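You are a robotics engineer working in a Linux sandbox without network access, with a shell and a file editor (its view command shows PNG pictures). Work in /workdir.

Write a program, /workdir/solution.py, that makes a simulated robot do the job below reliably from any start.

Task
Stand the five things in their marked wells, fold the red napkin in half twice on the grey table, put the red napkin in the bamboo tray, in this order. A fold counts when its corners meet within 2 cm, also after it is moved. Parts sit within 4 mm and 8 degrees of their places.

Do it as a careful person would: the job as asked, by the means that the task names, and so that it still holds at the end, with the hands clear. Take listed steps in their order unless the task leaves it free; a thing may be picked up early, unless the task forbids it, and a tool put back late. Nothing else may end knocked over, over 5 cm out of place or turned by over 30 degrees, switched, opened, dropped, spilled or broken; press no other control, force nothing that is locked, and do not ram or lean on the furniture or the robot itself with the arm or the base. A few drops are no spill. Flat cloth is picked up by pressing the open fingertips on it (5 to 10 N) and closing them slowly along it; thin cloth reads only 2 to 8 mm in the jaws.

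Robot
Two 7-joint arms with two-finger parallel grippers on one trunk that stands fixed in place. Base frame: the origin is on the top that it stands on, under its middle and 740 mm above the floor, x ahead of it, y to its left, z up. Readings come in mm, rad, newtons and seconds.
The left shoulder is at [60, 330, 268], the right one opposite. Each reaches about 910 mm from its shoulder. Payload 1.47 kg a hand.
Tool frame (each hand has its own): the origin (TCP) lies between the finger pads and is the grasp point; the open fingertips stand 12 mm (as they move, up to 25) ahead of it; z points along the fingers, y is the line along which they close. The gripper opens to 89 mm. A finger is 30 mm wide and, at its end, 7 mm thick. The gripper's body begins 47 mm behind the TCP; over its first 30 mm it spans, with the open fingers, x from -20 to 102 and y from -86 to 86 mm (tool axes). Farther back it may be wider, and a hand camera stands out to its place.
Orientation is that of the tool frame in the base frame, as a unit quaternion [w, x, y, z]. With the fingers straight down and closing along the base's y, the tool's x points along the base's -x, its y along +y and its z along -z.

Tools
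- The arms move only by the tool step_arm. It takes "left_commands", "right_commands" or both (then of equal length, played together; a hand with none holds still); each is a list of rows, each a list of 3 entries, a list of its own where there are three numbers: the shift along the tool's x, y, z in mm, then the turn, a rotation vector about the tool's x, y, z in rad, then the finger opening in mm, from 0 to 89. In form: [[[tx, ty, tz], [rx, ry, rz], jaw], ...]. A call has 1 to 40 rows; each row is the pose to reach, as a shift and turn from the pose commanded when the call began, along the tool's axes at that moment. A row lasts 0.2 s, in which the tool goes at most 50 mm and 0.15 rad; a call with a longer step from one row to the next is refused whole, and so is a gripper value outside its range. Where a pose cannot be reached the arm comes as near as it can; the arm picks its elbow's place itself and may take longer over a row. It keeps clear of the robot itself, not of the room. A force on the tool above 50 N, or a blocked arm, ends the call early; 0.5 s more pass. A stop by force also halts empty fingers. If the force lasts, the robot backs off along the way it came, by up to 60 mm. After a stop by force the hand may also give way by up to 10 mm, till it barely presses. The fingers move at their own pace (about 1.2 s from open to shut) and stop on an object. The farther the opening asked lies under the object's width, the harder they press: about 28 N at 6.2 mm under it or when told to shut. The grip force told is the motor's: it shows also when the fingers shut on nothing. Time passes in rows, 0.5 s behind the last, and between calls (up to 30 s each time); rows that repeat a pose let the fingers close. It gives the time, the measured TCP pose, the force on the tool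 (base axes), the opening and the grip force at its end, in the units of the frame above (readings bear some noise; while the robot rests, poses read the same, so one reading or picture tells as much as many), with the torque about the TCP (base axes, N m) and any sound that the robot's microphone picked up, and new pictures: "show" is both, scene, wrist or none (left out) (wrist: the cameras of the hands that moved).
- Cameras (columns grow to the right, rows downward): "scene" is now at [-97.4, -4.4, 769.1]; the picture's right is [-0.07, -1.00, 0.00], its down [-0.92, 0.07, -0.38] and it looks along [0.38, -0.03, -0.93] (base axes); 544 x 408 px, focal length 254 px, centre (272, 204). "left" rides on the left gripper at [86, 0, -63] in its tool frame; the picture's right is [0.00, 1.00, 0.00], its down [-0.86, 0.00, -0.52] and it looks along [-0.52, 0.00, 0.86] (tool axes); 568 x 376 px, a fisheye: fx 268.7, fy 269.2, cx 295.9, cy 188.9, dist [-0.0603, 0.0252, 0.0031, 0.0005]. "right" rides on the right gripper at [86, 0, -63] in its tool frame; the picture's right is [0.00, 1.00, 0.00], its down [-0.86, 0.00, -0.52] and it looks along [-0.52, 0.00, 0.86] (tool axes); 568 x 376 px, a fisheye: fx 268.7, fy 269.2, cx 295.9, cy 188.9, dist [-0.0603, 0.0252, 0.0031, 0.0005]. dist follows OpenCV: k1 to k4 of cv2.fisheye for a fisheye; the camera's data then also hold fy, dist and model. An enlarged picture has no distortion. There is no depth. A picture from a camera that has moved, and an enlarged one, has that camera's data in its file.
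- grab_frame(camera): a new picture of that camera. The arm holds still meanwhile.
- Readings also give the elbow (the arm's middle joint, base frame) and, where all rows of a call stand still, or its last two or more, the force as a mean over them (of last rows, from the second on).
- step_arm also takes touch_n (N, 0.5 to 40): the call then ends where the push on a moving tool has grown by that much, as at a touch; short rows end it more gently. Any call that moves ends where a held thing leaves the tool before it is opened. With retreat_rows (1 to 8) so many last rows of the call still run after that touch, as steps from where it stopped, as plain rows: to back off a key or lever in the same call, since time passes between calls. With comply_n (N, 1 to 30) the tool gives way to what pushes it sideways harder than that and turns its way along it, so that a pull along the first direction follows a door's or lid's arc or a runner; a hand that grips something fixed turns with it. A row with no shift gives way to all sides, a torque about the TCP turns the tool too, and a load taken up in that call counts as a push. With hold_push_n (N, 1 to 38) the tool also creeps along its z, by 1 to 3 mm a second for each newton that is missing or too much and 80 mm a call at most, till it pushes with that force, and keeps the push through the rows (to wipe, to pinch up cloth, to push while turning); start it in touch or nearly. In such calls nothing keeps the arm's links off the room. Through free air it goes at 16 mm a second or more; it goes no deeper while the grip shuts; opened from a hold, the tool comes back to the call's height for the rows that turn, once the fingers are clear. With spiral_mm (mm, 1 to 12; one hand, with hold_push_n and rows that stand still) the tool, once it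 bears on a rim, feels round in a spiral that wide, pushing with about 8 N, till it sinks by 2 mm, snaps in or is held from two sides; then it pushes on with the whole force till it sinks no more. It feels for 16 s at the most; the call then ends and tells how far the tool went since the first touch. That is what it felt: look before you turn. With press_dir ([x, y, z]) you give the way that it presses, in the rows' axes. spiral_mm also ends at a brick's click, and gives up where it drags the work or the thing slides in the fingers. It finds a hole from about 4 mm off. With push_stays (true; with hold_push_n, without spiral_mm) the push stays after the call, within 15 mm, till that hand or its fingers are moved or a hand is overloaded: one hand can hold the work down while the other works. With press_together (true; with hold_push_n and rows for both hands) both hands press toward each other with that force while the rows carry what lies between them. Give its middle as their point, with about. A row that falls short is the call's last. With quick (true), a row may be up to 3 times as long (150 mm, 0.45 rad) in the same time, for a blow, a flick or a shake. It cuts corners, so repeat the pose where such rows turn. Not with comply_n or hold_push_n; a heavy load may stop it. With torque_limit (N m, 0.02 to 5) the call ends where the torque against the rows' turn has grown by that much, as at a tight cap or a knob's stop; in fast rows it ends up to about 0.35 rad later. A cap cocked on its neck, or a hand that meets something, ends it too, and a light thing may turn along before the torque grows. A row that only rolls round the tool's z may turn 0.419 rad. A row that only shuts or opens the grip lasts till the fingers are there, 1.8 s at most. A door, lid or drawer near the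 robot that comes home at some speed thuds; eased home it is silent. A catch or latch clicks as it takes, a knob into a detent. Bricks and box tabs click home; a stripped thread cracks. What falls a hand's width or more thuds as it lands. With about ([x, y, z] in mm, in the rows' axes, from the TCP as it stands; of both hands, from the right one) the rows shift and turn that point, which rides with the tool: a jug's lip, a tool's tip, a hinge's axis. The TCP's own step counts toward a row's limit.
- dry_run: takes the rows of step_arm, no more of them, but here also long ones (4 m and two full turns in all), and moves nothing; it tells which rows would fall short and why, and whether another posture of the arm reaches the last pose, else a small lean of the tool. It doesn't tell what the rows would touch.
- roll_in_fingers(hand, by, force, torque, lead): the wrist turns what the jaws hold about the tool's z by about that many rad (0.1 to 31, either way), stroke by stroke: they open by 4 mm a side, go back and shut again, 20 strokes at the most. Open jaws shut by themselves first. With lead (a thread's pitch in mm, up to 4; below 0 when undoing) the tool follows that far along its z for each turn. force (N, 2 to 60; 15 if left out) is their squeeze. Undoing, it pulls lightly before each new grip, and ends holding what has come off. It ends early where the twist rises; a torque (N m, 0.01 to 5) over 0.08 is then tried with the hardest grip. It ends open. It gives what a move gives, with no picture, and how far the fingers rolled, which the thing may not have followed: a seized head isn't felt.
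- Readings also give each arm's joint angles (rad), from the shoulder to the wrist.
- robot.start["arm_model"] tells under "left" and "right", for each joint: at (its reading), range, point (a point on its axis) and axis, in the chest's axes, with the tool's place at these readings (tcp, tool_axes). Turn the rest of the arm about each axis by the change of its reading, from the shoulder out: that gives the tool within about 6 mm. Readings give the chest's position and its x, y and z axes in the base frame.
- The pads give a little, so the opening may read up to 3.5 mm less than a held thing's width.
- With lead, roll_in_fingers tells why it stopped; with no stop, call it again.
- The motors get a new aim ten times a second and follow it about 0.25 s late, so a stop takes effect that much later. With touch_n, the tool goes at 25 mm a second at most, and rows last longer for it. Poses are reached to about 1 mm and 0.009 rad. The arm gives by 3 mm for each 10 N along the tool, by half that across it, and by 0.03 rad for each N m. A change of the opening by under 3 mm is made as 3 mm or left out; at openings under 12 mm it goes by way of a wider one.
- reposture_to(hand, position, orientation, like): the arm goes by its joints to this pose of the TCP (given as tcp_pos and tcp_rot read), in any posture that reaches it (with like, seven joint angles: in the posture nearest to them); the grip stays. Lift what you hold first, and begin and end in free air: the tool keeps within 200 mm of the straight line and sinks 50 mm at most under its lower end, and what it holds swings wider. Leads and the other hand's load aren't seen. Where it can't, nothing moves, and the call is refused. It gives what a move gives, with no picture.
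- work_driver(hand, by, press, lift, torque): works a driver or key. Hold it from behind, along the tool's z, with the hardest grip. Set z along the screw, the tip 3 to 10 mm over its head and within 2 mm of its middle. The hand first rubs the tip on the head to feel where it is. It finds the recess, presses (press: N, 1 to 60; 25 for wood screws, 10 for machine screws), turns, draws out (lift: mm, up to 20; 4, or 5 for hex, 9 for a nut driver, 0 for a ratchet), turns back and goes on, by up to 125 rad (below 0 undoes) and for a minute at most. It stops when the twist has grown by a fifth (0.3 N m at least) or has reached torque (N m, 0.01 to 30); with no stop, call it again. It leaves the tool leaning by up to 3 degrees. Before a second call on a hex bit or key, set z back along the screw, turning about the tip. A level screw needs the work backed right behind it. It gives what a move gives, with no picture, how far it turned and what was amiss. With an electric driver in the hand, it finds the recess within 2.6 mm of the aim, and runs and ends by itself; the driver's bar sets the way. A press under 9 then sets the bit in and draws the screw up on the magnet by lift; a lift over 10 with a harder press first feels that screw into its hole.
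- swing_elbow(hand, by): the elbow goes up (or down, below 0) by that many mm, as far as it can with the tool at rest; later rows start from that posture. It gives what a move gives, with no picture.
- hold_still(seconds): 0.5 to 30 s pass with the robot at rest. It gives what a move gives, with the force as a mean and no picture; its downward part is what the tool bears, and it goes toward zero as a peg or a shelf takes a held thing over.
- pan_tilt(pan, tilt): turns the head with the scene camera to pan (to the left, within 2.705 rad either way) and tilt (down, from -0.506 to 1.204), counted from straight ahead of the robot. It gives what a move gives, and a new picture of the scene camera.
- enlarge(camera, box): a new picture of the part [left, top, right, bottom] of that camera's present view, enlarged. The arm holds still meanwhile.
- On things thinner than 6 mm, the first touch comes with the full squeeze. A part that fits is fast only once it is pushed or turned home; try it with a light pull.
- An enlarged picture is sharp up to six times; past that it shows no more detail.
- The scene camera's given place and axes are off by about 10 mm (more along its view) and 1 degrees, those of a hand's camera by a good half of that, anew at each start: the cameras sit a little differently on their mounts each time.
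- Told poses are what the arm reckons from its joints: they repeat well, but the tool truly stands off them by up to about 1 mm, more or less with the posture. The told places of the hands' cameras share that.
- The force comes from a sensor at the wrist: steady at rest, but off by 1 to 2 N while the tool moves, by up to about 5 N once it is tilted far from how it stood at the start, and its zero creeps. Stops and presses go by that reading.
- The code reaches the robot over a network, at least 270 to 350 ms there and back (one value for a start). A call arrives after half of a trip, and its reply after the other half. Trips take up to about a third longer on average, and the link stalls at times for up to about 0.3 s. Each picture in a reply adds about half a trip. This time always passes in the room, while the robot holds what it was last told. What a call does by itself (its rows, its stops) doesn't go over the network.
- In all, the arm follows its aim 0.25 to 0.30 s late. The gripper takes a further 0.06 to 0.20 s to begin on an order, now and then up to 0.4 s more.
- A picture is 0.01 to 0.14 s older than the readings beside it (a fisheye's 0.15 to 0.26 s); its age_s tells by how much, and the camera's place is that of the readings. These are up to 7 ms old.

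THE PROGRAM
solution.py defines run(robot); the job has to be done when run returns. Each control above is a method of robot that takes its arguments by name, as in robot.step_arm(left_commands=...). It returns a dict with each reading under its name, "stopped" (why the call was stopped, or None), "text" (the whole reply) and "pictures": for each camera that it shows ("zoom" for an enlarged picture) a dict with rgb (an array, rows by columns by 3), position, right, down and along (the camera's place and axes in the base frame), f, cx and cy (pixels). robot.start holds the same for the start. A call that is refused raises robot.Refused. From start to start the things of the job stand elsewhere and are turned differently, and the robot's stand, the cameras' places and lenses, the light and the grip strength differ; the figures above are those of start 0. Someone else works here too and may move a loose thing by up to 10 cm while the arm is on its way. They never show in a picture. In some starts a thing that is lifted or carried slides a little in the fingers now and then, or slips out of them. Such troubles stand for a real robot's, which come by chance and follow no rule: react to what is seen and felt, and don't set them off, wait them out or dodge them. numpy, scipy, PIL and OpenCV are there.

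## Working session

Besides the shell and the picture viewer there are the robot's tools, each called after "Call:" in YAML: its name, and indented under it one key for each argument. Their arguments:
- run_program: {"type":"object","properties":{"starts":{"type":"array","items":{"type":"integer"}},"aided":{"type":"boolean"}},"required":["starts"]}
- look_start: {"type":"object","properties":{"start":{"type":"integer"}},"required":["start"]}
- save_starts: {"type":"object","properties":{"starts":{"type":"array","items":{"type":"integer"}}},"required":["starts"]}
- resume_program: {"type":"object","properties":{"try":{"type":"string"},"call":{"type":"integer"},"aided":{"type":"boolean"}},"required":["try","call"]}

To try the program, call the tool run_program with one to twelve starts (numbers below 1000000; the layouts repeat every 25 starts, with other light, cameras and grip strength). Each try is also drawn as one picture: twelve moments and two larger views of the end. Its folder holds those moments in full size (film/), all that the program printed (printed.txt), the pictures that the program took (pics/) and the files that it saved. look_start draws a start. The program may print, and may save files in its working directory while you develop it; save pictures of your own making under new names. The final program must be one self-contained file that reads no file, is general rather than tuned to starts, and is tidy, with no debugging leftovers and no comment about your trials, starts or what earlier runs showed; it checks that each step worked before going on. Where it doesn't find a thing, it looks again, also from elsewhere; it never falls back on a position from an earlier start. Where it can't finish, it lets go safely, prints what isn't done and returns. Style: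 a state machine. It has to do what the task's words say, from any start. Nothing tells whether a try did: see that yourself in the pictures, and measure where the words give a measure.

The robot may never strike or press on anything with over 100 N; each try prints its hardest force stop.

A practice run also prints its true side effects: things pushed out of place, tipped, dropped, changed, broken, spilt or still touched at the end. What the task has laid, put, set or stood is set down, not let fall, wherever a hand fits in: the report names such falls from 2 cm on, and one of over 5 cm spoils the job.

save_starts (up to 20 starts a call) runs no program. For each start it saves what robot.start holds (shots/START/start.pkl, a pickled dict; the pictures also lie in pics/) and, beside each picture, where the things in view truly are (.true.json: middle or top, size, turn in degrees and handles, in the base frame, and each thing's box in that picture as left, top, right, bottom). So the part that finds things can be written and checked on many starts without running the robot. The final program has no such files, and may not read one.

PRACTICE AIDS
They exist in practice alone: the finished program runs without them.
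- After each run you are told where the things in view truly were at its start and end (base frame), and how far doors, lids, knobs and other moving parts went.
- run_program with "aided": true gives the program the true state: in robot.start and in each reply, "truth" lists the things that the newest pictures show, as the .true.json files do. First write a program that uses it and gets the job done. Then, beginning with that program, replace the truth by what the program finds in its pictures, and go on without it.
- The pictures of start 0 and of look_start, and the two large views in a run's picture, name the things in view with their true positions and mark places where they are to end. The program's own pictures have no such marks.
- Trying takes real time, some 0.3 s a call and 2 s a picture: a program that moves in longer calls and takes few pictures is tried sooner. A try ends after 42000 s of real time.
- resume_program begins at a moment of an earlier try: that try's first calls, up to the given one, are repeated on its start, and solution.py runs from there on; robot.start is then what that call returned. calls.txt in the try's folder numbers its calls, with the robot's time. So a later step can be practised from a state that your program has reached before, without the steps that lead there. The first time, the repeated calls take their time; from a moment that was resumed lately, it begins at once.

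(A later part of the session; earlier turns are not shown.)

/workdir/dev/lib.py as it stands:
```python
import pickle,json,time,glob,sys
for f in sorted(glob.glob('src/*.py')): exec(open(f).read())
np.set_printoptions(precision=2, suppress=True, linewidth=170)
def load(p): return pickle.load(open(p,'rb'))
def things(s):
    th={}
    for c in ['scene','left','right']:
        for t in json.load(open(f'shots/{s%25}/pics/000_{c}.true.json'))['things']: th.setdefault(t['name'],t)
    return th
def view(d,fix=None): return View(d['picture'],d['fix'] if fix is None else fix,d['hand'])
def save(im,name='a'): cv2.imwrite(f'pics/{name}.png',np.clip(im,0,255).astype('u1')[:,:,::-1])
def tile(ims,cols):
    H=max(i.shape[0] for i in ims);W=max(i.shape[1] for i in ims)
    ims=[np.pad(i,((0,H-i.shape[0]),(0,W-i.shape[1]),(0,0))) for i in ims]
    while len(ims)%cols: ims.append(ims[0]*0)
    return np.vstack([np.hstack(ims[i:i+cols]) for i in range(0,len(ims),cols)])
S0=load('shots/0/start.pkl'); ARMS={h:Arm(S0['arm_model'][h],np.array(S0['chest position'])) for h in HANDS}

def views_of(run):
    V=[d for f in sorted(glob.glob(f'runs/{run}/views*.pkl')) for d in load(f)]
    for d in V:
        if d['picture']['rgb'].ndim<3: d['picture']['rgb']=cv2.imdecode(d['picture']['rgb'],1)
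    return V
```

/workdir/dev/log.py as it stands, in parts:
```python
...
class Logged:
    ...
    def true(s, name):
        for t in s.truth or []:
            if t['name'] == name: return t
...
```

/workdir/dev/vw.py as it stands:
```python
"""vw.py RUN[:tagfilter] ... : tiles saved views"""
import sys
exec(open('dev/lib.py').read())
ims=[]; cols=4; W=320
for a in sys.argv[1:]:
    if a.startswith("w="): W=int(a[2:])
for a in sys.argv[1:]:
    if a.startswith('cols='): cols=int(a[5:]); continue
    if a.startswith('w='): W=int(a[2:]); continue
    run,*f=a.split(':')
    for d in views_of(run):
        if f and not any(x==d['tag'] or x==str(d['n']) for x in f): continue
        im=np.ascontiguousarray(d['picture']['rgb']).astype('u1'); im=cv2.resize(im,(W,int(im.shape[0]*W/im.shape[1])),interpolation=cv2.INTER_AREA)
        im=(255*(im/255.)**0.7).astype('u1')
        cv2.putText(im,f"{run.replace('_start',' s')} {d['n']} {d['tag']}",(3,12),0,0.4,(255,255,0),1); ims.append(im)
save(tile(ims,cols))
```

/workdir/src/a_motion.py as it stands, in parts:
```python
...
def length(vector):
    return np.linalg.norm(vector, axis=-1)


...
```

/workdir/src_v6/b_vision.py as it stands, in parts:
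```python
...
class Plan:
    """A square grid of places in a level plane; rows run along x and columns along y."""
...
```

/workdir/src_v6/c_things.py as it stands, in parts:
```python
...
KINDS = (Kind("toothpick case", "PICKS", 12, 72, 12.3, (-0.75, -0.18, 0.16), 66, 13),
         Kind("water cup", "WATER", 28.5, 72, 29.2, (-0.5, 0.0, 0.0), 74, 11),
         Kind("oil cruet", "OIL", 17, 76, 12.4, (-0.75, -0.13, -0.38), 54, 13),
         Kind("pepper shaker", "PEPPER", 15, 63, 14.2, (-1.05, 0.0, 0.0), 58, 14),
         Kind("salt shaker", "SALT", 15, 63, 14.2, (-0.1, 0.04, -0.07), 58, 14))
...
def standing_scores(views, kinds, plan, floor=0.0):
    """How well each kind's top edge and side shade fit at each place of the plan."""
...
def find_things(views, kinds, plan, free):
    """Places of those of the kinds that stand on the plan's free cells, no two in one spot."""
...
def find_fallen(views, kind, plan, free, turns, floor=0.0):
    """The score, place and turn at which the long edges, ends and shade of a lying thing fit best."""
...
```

```bash
cd /workdir && for s in 72 73 74 76 79 80 81; do echo "=== $s"; awk '/STATE fold_once/{buf=prev} {if(/TRUE/)prev=$0; buf=buf"\n"$0} END{print buf}' runs/065_start$s/log.txt | grep "TRUE\|SNAP scooped\|SNAP down\|STATE [fst][olut]" | grep -v survey | sed 's/STATE \([a-z_]*\).*/\1:/' | awk '{if($0 ~ /:$/) printf "%s", $0; else print}' | sed 's/  */ /g; s/, /,/g'; done
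```

```text
=== 72
 TRUE [[491,99,1],[491,-232,1],[160,-228,1],[160,100,1]] 0.98 top 6.0 max 469.0
fold_once: TRUE [[146,36,1],[479,39,3],[477,34,1],[151,36,1]] 0.52 top 15.0 max 333.0
slide_out: TRUE [[196,44,1],[526,38,-13],[521,34,-16],[200,44,1]] 0.5 top 12.0 max 330.0
fold_again: SNAP scooped [[198,46,1],[517,34,34],[514,31,27],[202,46,1]] max 321.0 [1.9,2.4]
 SNAP down [[194,45,2],[216,40,41],[218,37,35],[198,45,1]] max 45.0 [2.4,1.9]
 TRUE [[193,45,1],[186,45,2],[195,43,4],[197,45,1]] 0.26 top 16.0 max 11.0
turn_round: TRUE [[346,-118,1],[352,-119,2],[342,-117,4],[343,-118,1]] 0.27 top 16.0 max 10.0
slide_out: TRUE [[520,-117,-29],[524,-119,-31],[528,-116,-16],[513,-118,-30]] 0.23 top 17.0 max 21.0
slide_out: TRUE [[522,-116,-13],[528,-118,-12],[521,-117,-5],[519,-118,-14]] 0.26 top 16.0 max 10.0
stow: SNAP scooped [[517,-114,28],[519,-115,31],[514,-113,25],[515,-115,24]] max 8.0 [3.2,3.5]
 SNAP down [[394,170,37],[394,169,41],[391,171,34],[393,169,34]] max 8.0 [3.2,3.2]
 TRUE [[417,170,6],[419,168,7],[409,169,9],[416,169,6]] 0.26 top 19.0 max 10.0
=== 73
 TRUE [[488,-235,4],[157,-230,1],[157,96,1],[488,92,1]] 0.98 top 8.0 max 468.0
fold_once: TRUE [[479,34,4],[476,37,1],[149,36,1],[151,37,2]] 0.51 top 16.0 max 330.0
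slide_out: TRUE [[519,33,-10],[516,36,-12],[192,24,1],[194,24,2]] 0.49 top 15.0 max 327.0
fold_again: SNAP scooped [[514,31,28],[512,34,22],[194,23,1],[196,24,2]] max 321.0 [2.7,2.7]
 SNAP down [[217,23,34],[219,26,30],[194,25,1],[196,25,2]] max 40.0 [2.4,2.7]
 TRUE [[194,27,4],[204,29,6],[194,25,1],[196,25,2]] 0.27 top 23.0 max 12.0
turn_round: TRUE [[359,-127,4],[349,-131,6],[360,-124,1],[358,-124,2]] 0.27 top 22.0 max 14.0
slide_out: TRUE [[527,-126,-4],[518,-129,2],[523,-124,-13],[525,-123,-6]] 0.27 top 15.0 max 17.0
stow: SNAP scooped [[516,-123,28],[512,-126,22],[516,-121,26],[516,-120,27]] max 9.0 [4.1,3.1]
 SNAP down [[393,216,35],[391,215,29],[394,219,35],[394,220,36]] max 9.0 [4.1,3.1]
 TRUE [[418,220,9],[408,214,10],[420,222,6],[420,224,7]] 0.27 top 21.0 max 16.0
=== 74
 TRUE [[471,-242,1],[143,-196,6],[172,116,1],[489,86,7]] 0.95 top 12.0 max 466.0
fold_once: TRUE [[488,34,1],[153,34,1],[150,33,4],[476,35,9]] 0.51 top 13.0 max 338.0
slide_out: TRUE [[522,35,-26],[200,54,1],[198,53,5],[526,35,-2]] 0.5 top 8.0 max 329.0
fold_again: SNAP scooped [[517,26,32],[204,54,1],[203,53,5],[518,33,36]] max 317.0 [2.4,1.9]
 SNAP down [[211,46,41],[193,50,1],[193,49,7],[209,53,44]] max 46.0 [2.9,1.9]
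 TRUE [[185,55,8],[193,51,1],[192,49,1],[182,58,1]] 0.27 top 18.0 max 13.0
turn_round: TRUE [[340,-112,7],[334,-107,1],[335,-105,1],[344,-114,1]] 0.27 top 17.0 max 13.0
slide_out: TRUE [[529,-113,-7],[518,-106,-15],[523,-106,-9],[526,-113,-18]] 0.26 top 17.0 max 15.0
stow: SNAP scooped [[521,-110,38],[514,-103,24],[516,-103,27],[524,-113,37]] max 19.0 [3.6,3.6]
 SNAP down [[394,169,47],[391,177,34],[392,177,37],[396,166,48]] max 18.0 [3.6,3.1]
 TRUE [[422,168,13],[414,176,6],[416,176,7],[426,167,6]] 0.27 top 23.0 max 15.0
=== 76
 TRUE [[161,-231,1],[169,101,1],[498,103,1],[490,-224,1]] 1.0 top 10.0 max 474.0
fold_once: TRUE [[487,35,1],[151,35,1],[145,39,2],[475,36,1]] 0.51 top 15.0 max 342.0
slide_out: TRUE [[517,34,-30],[199,44,1],[194,48,2],[521,33,-9]] 0.51 top 12.0 max 328.0
fold_again: SNAP scooped [[507,27,11],[212,53,1],[207,57,2],[519,25,36]] max 315.0 [2.8,2.0]
 SNAP down [[239,47,17],[206,51,1],[201,55,2],[232,43,42]] max 52.0 [2.8,2.0]
 TRUE [[218,50,24],[206,51,1],[201,55,3],[208,50,9]] 0.27 top 24.0 max 27.0
turn_round: TRUE [[349,-115,23],[363,-113,1],[368,-117,3],[360,-112,9]] 0.26 top 23.0 max 28.0
slide_out: TRUE [[526,-115,11],[522,-113,-17],[528,-116,-17],[527,-110,-4]] 0.26 top 12.0 max 28.0
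stow: SNAP scooped [[516,-109,29],[518,-109,27],[522,-111,34],[519,-110,31]] max 8.0 [3.2,4.0]
 SNAP down [[392,173,39],[394,173,38],[396,171,46],[394,172,42]] max 8.0 [3.2,4.0]
 TRUE [[414,171,16],[417,171,6],[424,171,7],[416,174,14]] 0.27 top 20.0 max 13.0
=== 79
 TRUE [[155,94,1],[486,93,1],[490,-239,1],[159,-233,1]] 0.99 top 6.0 max 472.0
fold_once: TRUE [[152,36,1],[153,35,2],[487,35,1],[477,33,1]] 0.5 top 17.0 max 335.0
slide_out: TRUE [[192,25,1],[194,24,3],[521,34,-15],[516,32,-9]] 0.5 top 17.0 max 330.0
fold_again: SNAP scooped [[193,26,1],[195,25,3],[515,32,29],[511,30,19]] max 323.0 [3.2,1.9]
 SNAP down [[190,26,1],[192,26,4],[213,22,36],[216,21,27]] max 42.0 [1.9,1.9]
 TRUE [[190,27,1],[192,26,3],[187,26,5],[199,28,4]] 0.26 top 14.0 max 12.0
turn_round: TRUE [[359,-125,1],[356,-125,3],[362,-125,5],[350,-128,4]] 0.27 top 13.0 max 12.0
slide_out: TRUE [[521,-126,-17],[524,-126,-8],[529,-126,-9],[518,-129,-3]] 0.26 top 14.0 max 15.0
stow: SNAP scooped [[517,-125,26],[517,-124,26],[520,-124,31],[514,-126,24]] max 9.0 [3.2,3.2]
 SNAP down [[397,168,35],[397,170,36],[398,169,42],[394,167,32]] max 11.0 [3.2,3.2]
 TRUE [[422,169,6],[421,171,7],[425,171,9],[413,168,9]] 0.26 top 21.0 max 12.0
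=== 80
 TRUE [[471,113,1],[497,-217,2],[164,-231,1],[152,96,1]] 0.97 top 10.0 max 466.0
fold_once: TRUE [[150,36,1],[483,38,4],[479,34,1],[148,34,1]] 0.51 top 17.0 max 335.0
slide_out: TRUE [[199,38,1],[528,37,-14],[520,34,-18],[196,36,1]] 0.5 top 14.0 max 332.0
fold_again: SNAP scooped [[203,42,1],[520,30,39],[515,29,27],[201,40,1]] max 321.0 [1.9,2.5]
 SNAP down [[192,39,1],[212,32,48],[215,33,36],[190,37,1]] max 52.0 [2.5,2.5]
 TRUE [[194,40,1],[177,38,1],[191,39,3],[191,39,1]] 0.26 top 21.0 max 17.0
turn_round: TRUE [[323,-131,1],[339,-132,1],[325,-129,3],[326,-130,1]] 0.26 top 22.0 max 16.0
slide_out: TRUE [[515,-126,-4],[529,-124,-12],[517,-124,-3],[516,-125,-8]] 0.27 top 21.0 max 16.0
stow: SNAP scooped [[509,-125,17],[520,-122,31],[512,-122,22],[510,-124,17]] max 18.0 [4.0,3.1]
 SNAP down [[392,218,24],[397,217,41],[393,220,30],[393,219,24]] max 18.0 [3.7,3.1]
 TRUE [[408,218,6],[424,221,6],[409,220,10],[410,219,6]] 0.26 top 27.0 max 16.0
=== 81
 TRUE [[494,-241,1],[159,-234,2],[160,95,2],[490,90,1]] 1.0 top 5.0 max 474.0
fold_once: TRUE [[484,38,1],[473,37,1],[143,25,1],[151,33,1]] 0.51 top 17.0 max 341.0
slide_out: TRUE [[524,37,-19],[517,36,-13],[191,35,1],[200,44,1]] 0.5 top 17.0 max 334.0
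fold_again: SNAP scooped [[520,32,38],[514,31,27],[195,38,1],[205,47,1]] max 327.0 [1.9,1.9]
 SNAP down [[214,44,45],[217,44,34],[184,37,1],[192,46,1]] max 54.0 [1.9,1.9]
 TRUE [[181,48,2],[197,50,5],[184,38,1],[191,47,1]] 0.26 top 25.0 max 18.0
turn_round: TRUE [[355,-111,2],[337,-114,5],[353,-100,1],[345,-110,1]] 0.27 top 23.0 max 22.0
slide_out: TRUE [[528,-113,-19],[520,-115,0],[513,-103,-31],[511,-109,-20]] 0.25 top 16.0 max 34.0
slide_out: TRUE [[528,-115,-16],[517,-117,0],[516,-105,-28],[512,-111,-18]] 0.25 top 16.0 max 30.0
stow: SNAP scooped [[525,-110,38],[515,-114,26],[507,-99,12],[521,-103,31]] max 33.0 [3.8,3.8]
 SNAP down [[396,171,52],[390,169,37],[387,184,23],[394,179,44]] max 33.0 [3.8,3.5]
 TRUE [[425,170,11],[407,166,14],[422,184,6],[421,179,7]] 0.26 top 30.0 max 25.0
```

```bash
cd /workdir && cat > dev/t73.py <<'EOF'
import glob,re,sys,numpy as np
L2=lambda v:np.linalg.norm(v,axis=-1)
for f in sorted(sum([glob.glob(f'runs/{r}*/log.txt') for r in sys.argv[1:]],[])):
    L=open(f).read().split('\n'); true=None
    for i,l in enumerate(L):
        if l.startswith('   TRUE'): true=np.array(eval(l[8:l.index(']]')+2]),float)
        if l.startswith('   pinch half'):
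            P=eval(l[14:]); nxt=[x for x in L[i+1:i+7] if x.startswith(('   TRUE','Trouble'))][0]
            if 'TRUE' not in nxt: continue
            a=np.array(eval(nxt[8:nxt.index(']]')+2]),float); pl,pr=np.array(P['left'][0]),np.array(P['right'][0])
            u=(pl-pr)/L2(pl-pr); n=np.array([u[1],-u[0]])
            c=true[:,:2]; al=(c-pr)@u; ac=(c-pr)@n
            le=al>al.mean(); 
            idx=lambda side,s:[k for k in range(4) if le[k]==side and (ac[k]>0)==s][0]
            lf,lb,rf,rb=idx(True,True),idx(True,False),idx(False,True),idx(False,False)
            # predicted: mirror across the pinch line
            pred=[(al[lf]-al[lb]),(al[rf]-al[rb])]; predy=[ac[lf]+ac[lb],ac[rf]+ac[rb]]
            print(f[5:17].replace('_start',' ').strip('/l'),'hd',P['left'][1],P['right'][1],'ang',round(np.degrees(np.arctan2(u[1],u[0]))),'pred along',np.round(pred),'len',np.round(predy),'| F-B left',(a[lf]-a[lb]).astype(int),'right',(a[rf]-a[rb]).astype(int),'leftx',a[lf,0],'z0',true[[lf,lb,rf,rb],2].astype(int))
EOF
python3 dev/t73.py 062 064 065
```

```text
062 47 hd -1.6 -1.6 ang 91 pred along [-5. -8.] len [ 6. -1.] | F-B left [4 4 0] right [ 6 -1  0] leftx 140.0 z0 [2 1 1 2]
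062 48 hd -1.6 -1.6 ang 89 pred along [-1. -1.] len [3. 3.] | F-B left [-2  2  0] right [-2  1  0] leftx 135.0 z0 [1 1 1 1]
062 49 hd -1.6 -1.6 ang 88 pred along [-27. -19.] len [  4. -14.] | F-B left [27 -1 10] right [31 29  4] leftx 154.0 z0 [10  1 11  2]
062 51 hd 4.7 4.7 ang 88 pred along [-2.  2.] len [ 8. -4.] | F-B left [-7  3  1] right [-9  4  4] leftx 135.0 z0 [1 1 1 5]
062 52 hd 4.7 4.7 ang 89 pred along [ 3. -4.] len [-1. -5.] | F-B left [-7  1  1] right [-4  5  1] leftx 135.0 z0 [1 1 1 1]
062 54 hd 4.6 4.6 ang 83 pred along [11. -4.] len [ 0. -8.] | F-B left [-6  2  0] right [-9  1 -1] leftx 133.0 z0 [1 1 1 1]
062 55 hd -1.6 -1.6 ang 91 pred along [-10.  -4.] len [1. 1.] | F-B left [10  0  3] right [5 1 5] leftx 144.0 z0 [1 1 3 1]
062 56 hd -1.6 -1.6 ang 89 pred along [-20. -12.] len [ 2. -6.] | F-B left [16  6  0] right [4 3 0] leftx 147.0 z0 [1 1 1 1]
062 58 hd -0.0 -0.0 ang 178 pred along [ 8. 17.] len [ -2. -10.] | F-B left [-7  6  0] right [-13  -1  11] leftx 134.0 z0 [ 1  1 13  1]
064 59 hd -1.6 -1.6 ang 91 pred along [ 2. -4.] len [3. 1.] | F-B left [-7  2  0] right [-25  -2   0] leftx 135.0 z0 [1 1 1 1]
064 59 hd -1.6 -1.6 ang 88 pred along [-10.  -9.] len [ 4. -5.] | F-B left [25  2  0] right [5 1 2] leftx 157.0 z0 [1 1 3 2]
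064 60 hd 4.6 4.6 ang 86 pred along [-7. -8.] len [4. 6.] | F-B left [12  5  2] right [6 3 0] leftx 143.0 z0 [1 2 1 1]
064 61 hd -1.5 -1.5 ang 91 pred along [-10. -14.] len [ 9. -3.] | F-B left [ 11 -14  -1] right [ 2  0 -6] leftx 237.0 z0 [4 1 1 2]
064 62 hd -1.6 -1.6 ang 90 pred along [-7. -8.] len [ 7. -3.] | F-B left [-1  0  4] right [1 1 0] leftx 138.0 z0 [2 2 1 1]
064 63 hd -1.6 -1.6 ang 91 pred along [5. 6.] len [-2. -3.] | F-B left [-1 -1  7] right [-7 -1  7] leftx 139.0 z0 [2 1 7 1]
064 64 hd -1.6 -1.6 ang 88 pred along [-3.  3.] len [-5.  3.] | F-B left [10  5 10] right [17 23  1] leftx 143.0 z0 [12  1  1  2]
064 65 hd 4.7 4.7 ang 91 pred along [-1. -3.] len [11.  1.] | F-B left [-1  3  0] right [-4  1  0] leftx 145.0 z0 [1 2 1 2]
064 65 hd 4.7 4.7 ang 91 pred along [ -4. -18.] len [ 4. -5.] | F-B left [13 10 -2] right [  8  -3 -15] leftx 293.0 z0 [1 1 1 3]
064 67 hd -1.6 -1.6 ang 88 pred along [-10. -18.] len [ 5. -7.] | F-B left [ 6 -1  5] right [10  2  0] leftx 140.0 z0 [6 1 1 1]
064 68 hd -1.5 -1.5 ang 92 pred along [-19. -12.] len [ 6. -6.] | F-B left [7 5 1] right [3 5 1] leftx 145.0 z0 [1 1 1 1]
064 69 hd 0.0 0.0 ang -177 pred along [-21.   4.] len [-16.   3.] | F-B left [5 1 0] right [-29  -6  -6] leftx 143.0 z0 [1 1 1 2]
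064 70 hd -1.6 -1.6 ang 88 pred along [ -7. -14.] len [9. 1.] | F-B left [5 6 1] right [10  0  1] leftx 138.0 z0 [1 1 1 1]
065 71 hd -1.6 -1.6 ang 89 pred along [ 9. 19.] len [ 4. -2.] | F-B left [-6  3  1] right [-15  -7  21] leftx 143.0 z0 [ 1  1 22  1]
065 71 hd 4.7 4.7 ang 91 pred along [ 5. -9.] len [11.  2.] | F-B left [-21  18   0] right [2 4 1] leftx 146.0 z0 [ 1 14  1  1]
065 72 hd 4.7 4.7 ang 90 pred along [ 1. -2.] len [1. 5.] | F-B left [-5  0  0] right [2 5 2] leftx 146.0 z0 [1 1 1 1]
065 73 hd 4.7 4.7 ang 90 pred along [-2. -3.] len [-1.  3.] | F-B left [2 1 1] right [ 3 -3  3] leftx 151.0 z0 [1 1 4 1]
065 74 hd -1.6 -1.6 ang 88 pred along [-17. -13.] len [-5. -9.] | F-B left [14  3  8] right [7 1 0] leftx 158.0 z0 [8 1 1 1]
065 74 hd -0.1 -0.1 ang 173 pred along [ 8. 21.] len [-2. -2.] | F-B left [-3 -1  3] right [-12   1   8] leftx 150.0 z0 [1 6 7 1]
065 76 hd -1.6 -1.6 ang 89 pred along [ 9. 14.] len [-2. -5.] | F-B left [-6  4  1] right [-12   1   0] leftx 145.0 z0 [1 1 1 1]
065 77 hd -1.6 -1.6 ang 89 pred along [-7. -5.] len [-1.  4.] | F-B left [11  4  0] right [6 3 0] leftx 152.0 z0 [1 1 1 1]
065 77 hd 4.7 4.7 ang 90 pred along [ -6. -10.] len [2. 0.] | F-B left [5 6 0] right [11  0  0] leftx 148.0 z0 [1 5 1 1]
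065 78 hd -1.6 -1.6 ang 90 pred along [-5.  0.] len [ 4. -8.] | F-B left [-3  1  3] right [-4  2  0] leftx 148.0 z0 [4 1 1 1]
065 79 hd -1.6 -1.6 ang 89 pred along [-10. -12.] len [ 5. -6.] | F-B left [10 11 -1] right [9 7 0] leftx 150.0 z0 [1 1 1 1]
065 79 hd 4.7 4.7 ang 92 pred along [-11. -16.] len [12.  0.] | F-B left [ 1 -1  1] right [10  2  0] leftx 153.0 z0 [1 1 1 1]
065 80 hd 4.7 4.7 ang 89 pred along [-11. -13.] len [8. 1.] | F-B left [10  5  2] right [3 6 0] leftx 154.0 z0 [1 1 1 1]
065 80 hd 4.8 4.8 ang 95 pred along [-13. -17.] len [21. -3.] | F-B left [2 2 0] right [4 4 3] leftx 150.0 z0 [1 1 2 1]
065 81 hd 4.7 4.7 ang 91 pred along [ -8. -10.] len [ 0. -3.] | F-B left [8 8 0] right [11  1  0] leftx 151.0 z0 [1 2 1 2]
065 82 hd -1.6 -1.6 ang 91 pred along [-10.  -6.] len [ 6. -1.] | F-B left [8 5 3] right [0 0 1] leftx 150.0 z0 [1 1 1 2]
```

```bash
cd /workdir && cut -c1-200 runs/065_start75/log.txt | head -62; grep -n "left the tool\|fell short\|short" runs/065_start75/calls.log | cut -c1-330 | head -20
```

```text
STATE locate_tray 0.0 call 0
STATE measure_wells 11.0 call 4
STATE survey_things 29.0 call 13
STATE pick 45.8 call 22
   top PICKS 0.0 [4.6  2.26]
STATE carry 59.2 call 29
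Trouble: stopped in row 4 (right hand): the held thing left the tool; the commanded pose is now the measured one
STATE recover 60.8 call 30
STATE locate_tray 64.1 call 32
STATE measure_wells 68.0 call 35
STATE survey_things 85.9 call 44
STATE stand_up 117.3 call 62
   feel False [([243.1, -123.8, 30.1], 0.1, [0.2, -0.1, 0.3])]
   feel True [([464.9, -299.6, 35.8], 21.8, [-0.3, 0.2, 0.3])]
STATE survey_things 155.4 call 79
STATE stand_up 187.6 call 98
   feel False [([384.9, -299.2, 30.0], 0.0, [0.0, 0.1, -0.2])]
Trouble: a hand fell short of its goal
STATE recover 223.7 call 112
Trouble: a hand fell short of its goal
   feel True [([430.1, -299.3, 52.9], 30.9, [0.1, 0.1, -0.3])]
STATE locate_tray 234.6 call 116
STATE measure_wells 244.6 call 120
STATE survey_things 262.6 call 129
STATE pick 291.8 call 147
   top WATER 0.0 [-0.69 -0.47]
STATE carry 310.1 call 153
STATE place 315.5 call 154
   top WATER 95.0 [ 2.06 -0.7 ]
   feel True [([193.5, 350.5, 79.7], 4.7, [0.1, 1.2, -0.5])]
STATE check_seat 328.9 call 161
   top WATER 5.0 [-0.15  0.87]
STATE survey_things 331.4 call 164
STATE survey_things 349.7 call 173
STATE pick 379.7 call 191
   top PEPPER 0.0 [-3.12  0.69]
STATE carry 399.0 call 197
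STATE place 404.2 call 198
   top PEPPER 95.0 [ 1.66 -0.76]
   feel True [([195.1, 203.9, 62.5], 3.5, [-0.3, 0.8, -0.6])]
STATE check_seat 416.4 call 205
   top PEPPER 5.0 [0.69 0.06]
STATE survey_things 418.8 call 208
STATE survey_things 435.0 call 217
STATE pick 464.4 call 235
   top SALT 0.0 [1.63 4.33]
STATE carry 481.9 call 241
STATE place 488.7 call 242
   top SALT 95.0 [0.94 0.53]
   feel True [([197.6, 153.4, 63.0], 4.0, [-0.6, 0.5, -0.4])]
STATE check_seat 501.6 call 249
   top SALT 5.0 [-0.28  1.05]
STATE survey_things 504.1 call 252
STATE survey_things 521.5 call 261
Trouble: the oil cruet does not show
STATE recover 549.8 call 279
STATE locate_tray 557.0 call 280
STATE measure_wells 559.5 call 283
STATE survey_things 577.6 call 292
Trouble: the toothpick case does not show
STATE recover 608.4 call 310
STATE locate_tray 615.9 call 311
30:30 step_arm {'right_commands': 18} real 157 t=60.8 |r [248.1, -177.4, 160.7] F[0.2, 0.7, -0.8] gap 15.6 gf 0.1 stopped in row 4 (right hand): the held thing left the tool; the commanded pose is now the measured one
31:      > stopped in row 4 (right hand): the held thing left the tool; the commanded pose is now the measured one
```

View /workdir/runs/065_start75/film.png

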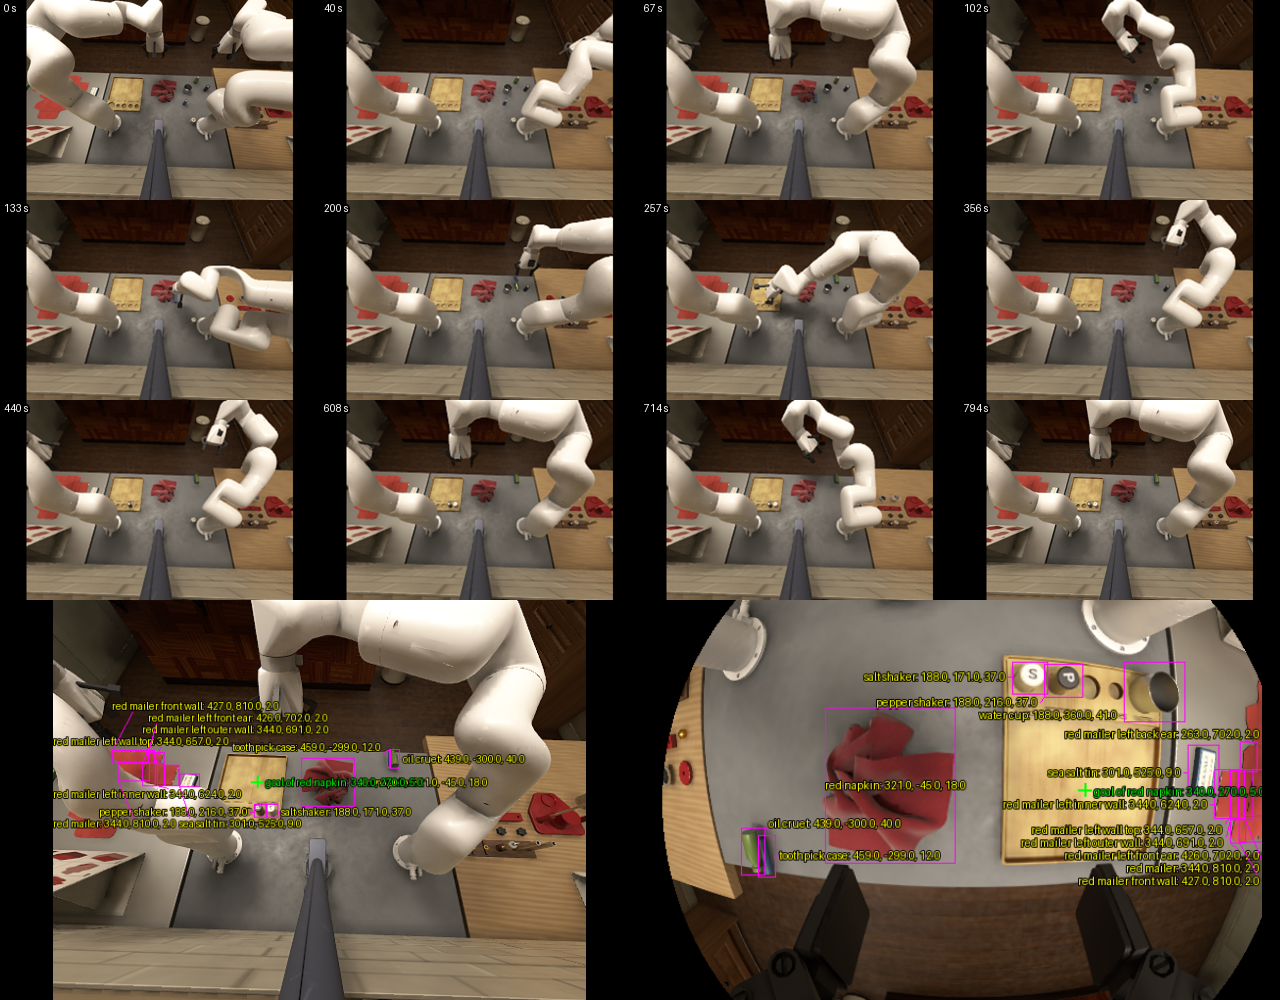

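```bash
cd /workdir && cat src/c_things.py; sed -n '/def approach/,/def lower_to/p' src/f_job.py
```

```text
# ---------------------------------------------------------------- the five things

@dataclass(frozen=True)
class Kind:
    """A thing's shape, its look and where it is gripped."""
    name: str
    label: str      # of its well
    radius: float   # where it is gripped
    height: float
    top: float      # radius of its top
    shade: tuple    # its side against the table: log brightness, log red/green, log blue/green
    grip: float     # height of the TCP on it
    reach: float    # how far the TCP stands short of its axis

    @property
    def opening(self):
        return 2 * self.radius + 20


KINDS = (Kind("toothpick case", "PICKS", 12, 72, 12.3, (-0.75, -0.18, 0.16), 66, 13),
         Kind("water cup", "WATER", 28.5, 72, 29.2, (-0.5, 0.0, 0.0), 74, 11),
         Kind("oil cruet", "OIL", 17, 76, 12.4, (-0.75, -0.13, -0.38), 54, 13),
         Kind("pepper shaker", "PEPPER", 15, 63, 14.2, (-1.05, 0.0, 0.0), 58, 14),
         Kind("salt shaker", "SALT", 15, 63, 14.2, (-0.1, 0.04, -0.07), 58, 14))
GRIP_PITCH = 0.8
PLACING_HEADING = 2.07  # from the tray's x axis; leaves the fingers room among the wells
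CARRY_HEIGHT = 95.0     # of a carried thing's foot
LEAST_SCORE = 0.15


def shades_of(view):
    """Log brightness, log red/green and log blue/green of each pixel, against the table's grey."""
    red, green, blue = np.moveaxis(np.log(blurred(view.rgb, 0.7) + 5), -1, 0)
    shades = np.stack([(red + green + blue) / 3, red - green, blue - green], -1)
    table = Plan((120, -420), (480, 80), 8.0)
    seen = table.draw(view, view.open_part(), 0) > 0.99
    samples = table.draw(view, shades, 0)[seen] if seen.any() else shades.reshape(-1, 3)
    unred = samples[:, 1] < np.percentile(samples[:, 1], 10) + 0.25
    return shades - np.median(samples[unred], axis=0)


def edge_ways(image, seen):
    """The cosine and the sine of twice each cell's slope angle, fading where there is no edge."""
    along_x, along_y = np.gradient(blurred(image, 0.7), axis=(0, 1))
    xx, yy, xy = [(a * b).sum(-1) for a, b in ((along_x,) * 2, (along_y,) * 2, (along_x, along_y))]
    weight = seen / (xx + yy + 0.05 ** 2)
    return (xx - yy) * weight, 2 * xy * weight


def bell(offsets, sigma):
    return np.exp(-0.5 * (offsets / sigma) ** 2)


def mean_under(image, weights):
    return cv2.filter2D(image, -1, weights / np.abs(weights).sum())


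def ring_evidence(image, seen, radius):
    """For each cell of a plan, how fully edges run round it at that many cells."""
    offsets = Plan((-int(radius) - 3,) * 2, (int(radius) + 4,) * 2, 1.0).places
    band = bell(length(offsets) - radius, 0.7)
    twice = unit(2 * np.arctan2(offsets[..., 1], offsets[..., 0]))
    return sum(cv2.filter2D(edges, -1, band * part) for edges, part in zip(edge_ways(image, seen), twice)) / band.sum()


def standing_scores(views, kinds, plan, floor=0.0):
    """How well each kind's top edge and side shade fit at each place of the plan."""
    scores = {kind: np.full(plan.places.shape[:2], 0.3 * np.log(0.1)) for kind in kinds}
    counts = {kind: np.full(plan.places.shape[:2], 0.3) for kind in kinds}
    for view in views:
        shades, mask = shades_of(view), view.open_part()
        sides = [plan.draw(view, shades, floor + z) for z in (22, 30, 38)]
        for kind in kinds:
            top = floor + kind.height
            seen = cv2.erode(plan.draw(view, mask, top), np.ones((5, 5)))
            edge = ring_evidence(plan.draw(view, shades, top), seen, kind.top / plan.cell)
            match = np.mean([1 / (1 + (((side - kind.shade) / (0.4, 0.13, 0.15)) ** 2).sum(-1))
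                             for side in sides], axis=0)
            fit = blurred(edge * (0.2 + 0.8 * match), 0.6)
            scores[kind] += seen * np.log(np.maximum(fit, 0.02))
            counts[kind] += seen
    return {kind: np.exp(scores[kind] / counts[kind]) for kind in kinds}


def find_things(views, kinds, plan, free):
    """Places of those of the kinds that stand on the plan's free cells, no two in one spot."""
    choices = []
    for kind, score in standing_scores(views, kinds, plan).items():
        score *= free
        peaks = [(LEAST_SCORE, kind, None)]
        while len(peaks) < 4 and score.max() > LEAST_SCORE:
            place = plan.places.reshape(-1, 2)[score.argmax()]
            peaks.append((score.max(), kind, place))
            score[length(plan.places - place) < 22] = 0
        choices.append(peaks)

    def worth(choice):
        standing = [(kind, place) for _, kind, place in choice if place is not None]
        apart = all(length(p - q) > a.radius + b.radius - 4 for (a, p), (b, q) in combinations(standing, 2))
        return apart * sum(score for score, _, _ in choice)

    return {kind: place for _, kind, place in max(product(*choices), key=worth) if place is not None}


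def trace_top(view, kind, place, floor, reach, mask=None):
    """The middle of a thing's top, if its round edge shows within reach of the place."""
    shades, z = blurred(np.log(view.rgb + 10), 0.6), floor + kind.height
    mask = view.open_part() if mask is None else mask
    plan = Plan(place - reach - kind.top - 6, place + reach + kind.top + 6, 1.0)
    evidence = ring_evidence(2 * plan.draw(view, shades, z), plan.draw(view, mask, z), kind.top)
    guess = plan.places.reshape(-1, 2)[np.argmax(evidence * (length(plan.places - place) < reach))]
    middle, radius, share = trace_circle(view, 60 * shades, guess, z, kind.top, 3.0, mask=mask)
    return middle if share > 0.55 and abs(radius / kind.top - 1) < 0.17 else None


def grip_pose(kind, place, floor, heading):
    """The hand's pose that grips a thing whose foot is at that place and height."""
    return pose_of(place - kind.reach * unit(heading), floor + kind.grip, heading, GRIP_PITCH)


def clearance(pose, opening, others):
    """The least room between the hand and the other things, given as (kind, place, floor)."""
    points = hand_points(opening) @ axes_of(pose).T + pose[:3]
    room = [np.hypot(np.maximum(length(points[:, :2] - place) - kind.radius, 0),
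                     np.maximum(points[:, 2] - floor - kind.height, 0)).min()
            for kind, place, floor in others]
    return min(room, default=np.inf)


def approach_pose(grip):
    """From here the hand's camera sees the thing that it is about to grip."""
    return raised(shifted(grip, -25 * unit(grip[3])), 68)


def carry_poses(kind, grip, well, heading):
    """From the grip up, round the robot's trunk, to where the well shows beyond the thing."""
    behind = well - (2.3 * kind.top + 30) * unit(heading)
    return [raised(grip, CARRY_HEIGHT), grip_pose(kind, (max(grip[0], 310), -50), CARRY_HEIGHT, heading),
            grip_pose(kind, behind, CARRY_HEIGHT, heading)]


def ways_to_grip(arm, kind, place, others, well, placing_heading):
    """Grips by which the thing can be taken to its well, the best first, as (hold, heading)."""
    rated = []
    for slant, shy in product(np.radians(np.arange(-176, 177, 8)), (0, 4)):
        hold, heading = replace(kind, reach=kind.reach + shy), angle_of(place - arm.foot) + slant
        grip = grip_pose(hold, place, 0.0, heading)
        room = clearance(grip, kind.opening, others)
        if room > 3 and arm.foot_room(grip, kind.opening) > FOOT_ROOM:
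            rated.append((min(room, 20) - 3 * abs(slant - 1.6) - 3 * shy, hold, heading, grip))
    for _, hold, heading, grip in sorted(rated, key=lambda way: -way[0]):
        stops = [approach_pose(grip), grip, *carry_poses(hold, grip, well, placing_heading)]
        joints = arm.posture(stops[0])
        poses = [pose for a, b in zip(stops, stops[1:]) for pose in steps_between(a, b, 60, 0.3)]
        if joints is not None and arm.follow(joints, poses) is not None:
            yield hold, heading


# ---- a thing that has fallen over

FALLEN_PITCH = -0.35    # of the grip on it; a quarter turn upward from there stands it on its far end
LEAST_LYING_SCORE = 0.11
LEAST_MARKS = 0.12      # the contrast on a thing's top


def find_fallen(views, kind, plan, free, turns, floor=0.0):
    """The score, place and turn at which the long edges, ends and shade of a lying thing fit best."""
    size = 2 * int(kind.height / 4 + 8)
    offsets = Plan((-size,) * 2, (size + 1,) * 2, plan.cell).places
    scores, counts = np.full((len(turns), *plan.places.shape[:2]), 0.3 * np.log(0.05)), 0.3
    for view in views:
        shades = shades_of(view)
        flank, back = [plan.draw(view, shades, floor + share * kind.radius) for share in (1.0, 1.85)]
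        seen = cv2.erode(plan.draw(view, view.open_part(), floor + kind.radius), np.ones((5, 5)))
        edges = np.array([edge_ways(flank, seen), edge_ways(back, seen)])
        match = 1 / (1 + (((flank - kind.shade) / (0.6, 0.13, 0.15)) ** 2).sum(-1))
        for score, turn in zip(scores, turns):
            along, across = np.moveaxis(turned(offsets, -turn), -1, 0)
            on_flank, on_back = np.tensordot(edges, unit(2 * turn), (1, 0))
            within, wide = np.abs(along) < 0.45 * kind.height, np.abs(across) < 0.7 * kind.radius
            one, other = [np.maximum(mean_under(-on_flank, within * bell(across - side * kind.radius, 2.5)), 0)
                          for side in (-1.05, 1.05)]
            ends = np.maximum(mean_under(on_back, wide * bell(np.abs(along) - kind.height / 2, 2.5)), 0)
            fit = np.sqrt(one * other) * (0.3 + 2 * ends) * (0.2 + 0.8 * mean_under(match, 1.0 * within * wide))
            score += seen * np.log(np.maximum(fit, 0.02))
        counts += seen
    scores = np.exp(scores / counts) * free
    turn, row, column = np.unravel_index(scores.argmax(), scores.shape)
    return scores.max(), plan.places[row, column], turns[turn]


def end_marks(view, kind, place, floor, heading):
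    """The contrast on the end of a lying thing that points toward heading. Its foot is plain."""
    spots = Plan((-kind.radius - 12,) * 2, (kind.radius + 12.5,) * 2, 1.0).places
    face = view.sample(np.log(view.rgb + 10), at_height(
        place + kind.height / 2 * unit(heading) + spots[..., :1] * unit(heading + PI / 2),
        floor + kind.radius + spots[..., 1:]))
    rim = np.maximum(*[ring_evidence(2 * face, 1.0, radius) for radius in (kind.top, kind.radius)])
    middle = spots.reshape(-1, 2)[np.argmax(rim * (length(spots) < 8))]
    return face.mean(-1)[length(spots - middle) < 0.65 * kind.top].std()


def fallen_grip(kind, place, floor, heading, pitch=FALLEN_PITCH):
    """The hand's pose that grips a lying thing near the end that points toward heading."""
    return pose_of(place + (kind.grip - 5 - kind.height / 2 - 15 * (pitch - FALLEN_PITCH)) * unit(heading),
                   floor + max(30.0, kind.radius + 10), heading, pitch)


def stood_up(kind, place, heading):
    """The pose in which that grip has the thing standing at the place."""
    short = max(30.0 - kind.radius, 10.0)
    return pose_of(place - short * unit(heading), kind.grip - 5, heading, FALLEN_PITCH + PI / 2)
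    def approach(self):
        """Brings the open hand near a thing that it can grip. Returns its kind, hold and heading."""
        rig, placing = self.rig, PLACING_HEADING + self.tray[2]
        for kind, place in self.places.items():
            others = [entry for entry in self.obstacles() if entry[0] is not kind]
            ways = ways_to_grip(rig.arms["right"], kind, place, others, self.well_of(kind), placing)
            for hold, heading in islice(ways, 12):
                grip = grip_pose(hold, place, self.floor_at(place), heading)
                try:
                    rig.travel("right", approach_pose(grip), kind.opening)
                except Trouble:
                    continue
                carry = carry_poses(hold, grip, self.well_of(kind), placing)
                if rig.reaches({"right": [raised(grip, 40), grip, *carry[:2]]}):
                    return kind, hold, heading
        raise Trouble("there is no way to grip a thing")

    def pick(self):
        rig = self.rig
        kind, hold, heading = self.approach()
        floor = self.floor_at(self.places[kind])
        place = trace_top(rig.look("right"), kind, self.places[kind], floor, 10.0)
        if place is None:
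            raise Trouble(f"the {kind.name} is not where it was seen")
        self.grip = grip_pose(hold, place, floor, heading)
        rig.move({"right": [raised(self.grip, 60), self.grip]}, 22)
        rig.set_jaws(["right"], 2 * kind.radius - 8)
        self.held, self.upright = hold, rig.measured("right")[1].T @ UP
        if not self.still_held():
            raise Trouble(f"the {kind.name} is not in the fingers")
        return self.carry

    def carry(self):
        way = carry_poses(self.held, self.grip, self.well_of(self.held), PLACING_HEADING + self.tray[2])
        self.rig.move({"right": way}, 35)
        if not self.still_held():
            raise Trouble(f"the {self.held.name} has left the fingers")
        return self.place

    def aim_at_well(self):
        """The pose that has the held thing's foot over its well, from one picture of both."""
        rig, kind = self.rig, self.held
        number, pose = self.wells[kind.label], rig.pose("right")
        top = pose[:2] + kind.reach * unit(pose[3])
        view = rig.look("right", np.vstack([
            at_height(top + ring(8) * (kind.top + 10), CARRY_HEIGHT + kind.height),
            at_height(self.well_of(kind) + ring(8) * (kind.top + 20), WELL_TOP)]))
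        well = find_wells(view, self.tray, [number], 6).get(number)
        top = trace_top(view, kind, top, CARRY_HEIGHT, 6.0, np.ones(view.rgb.shape[:2], np.float32))
        if well is None or top is None:
            raise Trouble(f"the {kind.name} and its well do not both show")
        self.tray[:2] += well - self.well_of(kind)
        foot = top - kind.height * (rig.measured("right")[1] @ self.upright)[:2]
        return shifted(pose, well - foot)

    def lower_to(self, seat):
```

```bash
cd /workdir && sed -n '/^62 /,/^117 /p' runs/065_start75/calls.log | grep -v "^      >\|enlarge\|grab_frame" | cut -c1-170; python3 - <<'EOF'
exec(open('dev/lib.py').read())
for d in views_of('065_start75'):
    if d['n']<135 and d.get('truth'): print(d['n'],d['tag'],[(t['name'][:4],t['middle']) for t in d['truth'] if t['name'] in('oil cruet','toothpick case')])
EOF
```

```text
63 reposture_to {'hand': 'right', 'position': [242.99890694226406, -125.99696088455539, 169.99243651493987]} real 330 t=125.2 |r [242.4, -126.3, 169.0] F[0.5, -0.4, 0.7] 
64 step_arm {'right_commands': 1} real 336 t=127.2 |r [242.4, -126.3, 169.1] F[0.5, -0.3, 0.6] gap 43.9 gf 0.1 None
65 step_arm {'right_commands': 2} real 339 t=128.5 |r [242.2, -126.1, 115.1] F[0.4, -0.3, 0.4] gap 43.9 gf 0.1 None
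66 hold_still {'seconds': 0.5} real 343 t=129.9  None
68 step_arm {'right_commands': 2} real 351 t=131.8 |r [242.7, -126.4, 170.0] F[0.5, 0.1, 0.5] gap 43.9 gf 0.2 None
69 step_arm {'right_commands': 1} real 354 t=133.0 |r [243.4, -123.7, 169.9] F[-0.1, 0.0, 0.3] gap 43.9 gf 0.0 None
70 dry_run {'right_commands': 1} real 355
71 dry_run {'right_commands': 3} real 358
72 step_arm {'right_commands': 5} real 363 t=136.4 |r [243.5, -124.1, 59.4] F[0.8, 0.2, 0.2] gap 43.9 gf 0.0 None
73 step_arm {'right_commands': 8, 'touch_n': 4} real 374 t=138.9 |r [243.1, -123.8, 30.1] F[0.2, -0.1, 0.3] gap 43.9 gf 0.1 None
74 step_arm {'right_commands': 1} real 385 t=141.2 |r [242.9, -124.0, 30.0] F[0.0, -0.3, 0.7] gap 24.1 gf 27.2 None
75 step_arm {'right_commands': 24} real 410 t=147.1 |r [434.9, -276.3, 169.6] F[0.0, 0.3, -0.3] gap 23.5 gf 26.6 None
76 step_arm {'right_commands': 8} real 420 t=149.7 |r [464.5, -299.8, 45.5] F[0.1, 0.3, -0.5] gap 23.5 gf 26.5 None
77 step_arm {'right_commands': 11, 'touch_n': 3} real 429 t=151.7 |r [464.9, -299.6, 35.8] F[-0.3, 0.2, 0.3] gap 23.5 gf 27.0 stopped in row 6 (right hand): the force on 
78 step_arm {'right_commands': 1} real 436 t=153.3 |r [465.0, -299.6, 35.7] F[0.1, 0.3, -0.3] gap 43.5 gf 0.0 None
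79 step_arm {'right_commands': 6} real 443 t=155.4 |r [440.2, -300.5, 170.9] F[-0.3, 0.1, -0.2] gap 43.5 gf 0.0 None
80 step_arm {'right_commands': 22} real 460 t=160.8 |r [506.4, -330.1, 246.7] F[-0.1, 0.5, -1.3] gap 88.7 gf 0.1 None
81 step_arm {'right_commands': 1} real 464 t=162.1 |r [509.7, -330.8, 250.2] F[0.0, 0.9, -0.3] gap 88.7 gf 0.0 None
82 hold_still {'seconds': 0.5} real 468 t=163.5  None
84 step_arm {'right_commands': 6} real 479 t=166.3 |r [438.3, -541.3, 260.2] F[0.0, 1.1, -1.2] gap 88.7 gf 0.1 None
85 hold_still {'seconds': 0.5} real 482 t=167.7  None
87 step_arm {'right_commands': 16} real 498 t=172.4 |r [451.5, -101.5, 260.7] F[0.0, -0.7, 0.8] gap 88.7 gf 0.1 None
88 hold_still {'seconds': 0.5} real 503 t=173.8  None
90 reposture_to {'hand': 'right', 'position': [322.7027162566712, -200.18018162274498, 315.0435629491758]} real 516 t=177.1 |r [322.1, -200.3, 315.3] F[0.1, 0.1, 0.0] gap
91 hold_still {'seconds': 0.5} real 520 t=178.5  None
93 step_arm {'right_commands': 4} real 530 t=181.6 |r [452.0, -81.1, 322.6] F[-0.2, 0.3, -0.1] gap 88.7 gf 0.0 None
94 hold_still {'seconds': 0.5} real 534 t=182.9  None
96 step_arm {'right_commands': 5} real 545 t=186.2 |r [323.6, 99.3, 314.6] F[0.0, 0.1, -0.1] gap 88.7 gf 0.0 None
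97 hold_still {'seconds': 0.5} real 549 t=187.6  None
99 reposture_to {'hand': 'right', 'position': [388.59156895483153, -302.02550019001745, 169.82043934562898]} real 591 t=199.8 |r [388.8, -302.2, 170.2] F[-0.2, 0.2, -0.4]
100 step_arm {'right_commands': 1} real 597 t=201.5 |r [388.8, -302.3, 170.2] F[0.1, 0.4, -0.3] gap 53.7 gf 0.2 None
101 step_arm {'right_commands': 2} real 600 t=202.8 |r [389.7, -302.3, 114.9] F[0.0, 0.6, -0.2] gap 53.7 gf 0.0 None
102 hold_still {'seconds': 0.5} real 604 t=204.2  None
104 step_arm {'right_commands': 2} real 612 t=206.1 |r [389.0, -302.2, 170.1] F[-0.1, 0.4, -0.2] gap 53.7 gf 0.1 None
105 step_arm {'right_commands': 1} real 616 t=207.3 |r [384.9, -300.1, 169.5] F[0.2, 0.3, -0.3] gap 53.7 gf 0.1 None
106 dry_run {'right_commands': 1} real 618
107 dry_run {'right_commands': 3} real 619
108 step_arm {'right_commands': 5} real 625 t=210.1 |r [384.5, -299.2, 60.0] F[0.0, 0.2, -0.3] gap 53.7 gf 0.1 None
109 step_arm {'right_commands': 8, 'touch_n': 4} real 630 t=212.6 |r [384.9, -299.2, 30.0] F[0.0, 0.1, -0.2] gap 53.7 gf 0.0 None
110 step_arm {'right_commands': 1} real 641 t=214.9 |r [385.0, -299.2, 30.2] F[-0.4, 0.1, 0.6] gap 33.3 gf 27.4 None
111 step_arm {'right_commands': 24} real 672 t=220.6 |r [421.0, -300.0, 170.3] F[0.6, -0.2, -0.6] gap 33.3 gf 27.5 None
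112 step_arm {'right_commands': 9} real 688 t=223.7 |r [435.6, -300.1, 52.0] F[-5.8, -3.5, 27.1] gap 33.3 gf 27.6 None
113 step_arm {'right_commands': 3} real 695 t=225.4 |r [430.6, -300.1, 119.4] F[0.5, -0.2, -0.3] gap 33.3 gf 27.5 None
114 step_arm {'right_commands': 33, 'touch_n': 3} real 726 t=231.2 |r [430.1, -299.3, 52.9] F[0.1, 0.1, -0.3] gap 33.3 gf 26.8 stopped in row 24 (right hand): the force o
115 step_arm {'right_commands': 1} real 734 t=232.7 |r [431.5, -299.4, 52.8] F[0.3, -0.3, 0.4] gap 47.3 gf 0.0 None
116 step_arm {'left_commands': 5, 'right_commands': 5} real 740 t=234.6 |l [363.5, 640.2, 263.9] F[0.1, 0.3, -0.2] gap 88.7 gf 0.1 |r [430.5, -299.4, 169.9] F[0.5, -0.2, 
117 reposture_to {'hand': 'right', 'position': [323.0052878736386, 99.48598202971982, 314.53368006511914]} real 761 t=241.3 |r [322.9, 99.9, 314.0] F[-0.1, 0.1, 0.0] gap Traceback (most recent call last):
  File "<stdin>", line 3, in <module>
KeyError: 'middle'
```

```bash
cd /workdir && python3 - <<'EOF'
exec(open('dev/lib.py').read())
V=views_of('065_start75'); last=None
for d in V:
    if d['n']<135 and d.get('truth'):
        s=[(t['name'][:4],{k:v for k,v in t.items() if k in('middle','top','center','position','turn')}) for t in d['truth'] if t['name'] in('oil cruet','toothpick case')]
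        if s!=last and len(s)==2: print(d['n'],d['tag'],s); last=s
plan=Plan((-56,-560),(540,395),2.0)
for lo,hi in ((44,62),(79,98)):
    views=[view(d) for d in V if lo<d['n']<=hi and 'hand' in d]
    free=np.all([length(plan.places-post)>r for post,r in (((0,0),120),(ARMS['left'].foot,145),(ARMS['right'].foot,75))],axis=0)
    print(len(views),{k.name:p for k,p in find_things(views,KINDS,plan,free&(plan.places[...,0]>40)).items()})
    for k,s in standing_scores(views,KINDS,plan).items(): s=s*free; print('  ',k.name,round(s.max(),2),plan.places.reshape(-1,2)[s.argmax()], 'at oil',s[length(plan.places-(430,-299))<8].max().round(2))
    for k in (KINDS[0],KINDS[2]): print('  lying',k.name,find_fallen(views,k,plan,free,np.radians(np.arange(0,180,12))))
EOF
python3 dev/vw.py 065_start75:47:50:53:56:83:86:89:92:67:103 w=520 cols=3
```

```text
4 locate_tray [('oil ', {}), ('toot', {})]
6 {'water cup': array([ 342., -214.]), 'oil cruet': array([ 432., -300.]), 'pepper shaker': array([ 360., -372.]), 'salt shaker': array([  88., -238.])}
   toothpick case 0.14 [ 360. -370.] at oil 0.06
   water cup 0.29 [ 342. -214.] at oil 0.03
   oil cruet 0.22 [ 432. -300.] at oil 0.22
   pepper shaker 0.43 [ 360. -372.] at oil 0.04
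   salt shaker 0.43 [  88. -238.] at oil 0.04
  lying toothpick case (np.float64(0.1769153835885113), array([ 268., -126.]), np.float64(0.0))
  lying oil cruet (np.float64(0.08547653220516584), array([ 432., -306.]), np.float64(1.6755160819145565))
6 {'water cup': array([ 342., -214.]), 'pepper shaker': array([ 360., -374.]), 'salt shaker': array([  88., -236.])}
   toothpick case 0.13 [ 360. -370.] at oil 0.04
   water cup 0.28 [ 342. -214.] at oil 0.03
   oil cruet 0.1 [-56. 108.] at oil 0.03
   pepper shaker 0.4 [ 360. -374.] at oil 0.04
   salt shaker 0.42 [  88. -236.] at oil 0.03
  lying toothpick case (np.float64(0.11864721693699631), array([ 452., -308.]), np.float64(0.20943951023931956))
  lying oil cruet (np.float64(0.1508528511597913), array([ 378., -302.]), np.float64(0.0))
```

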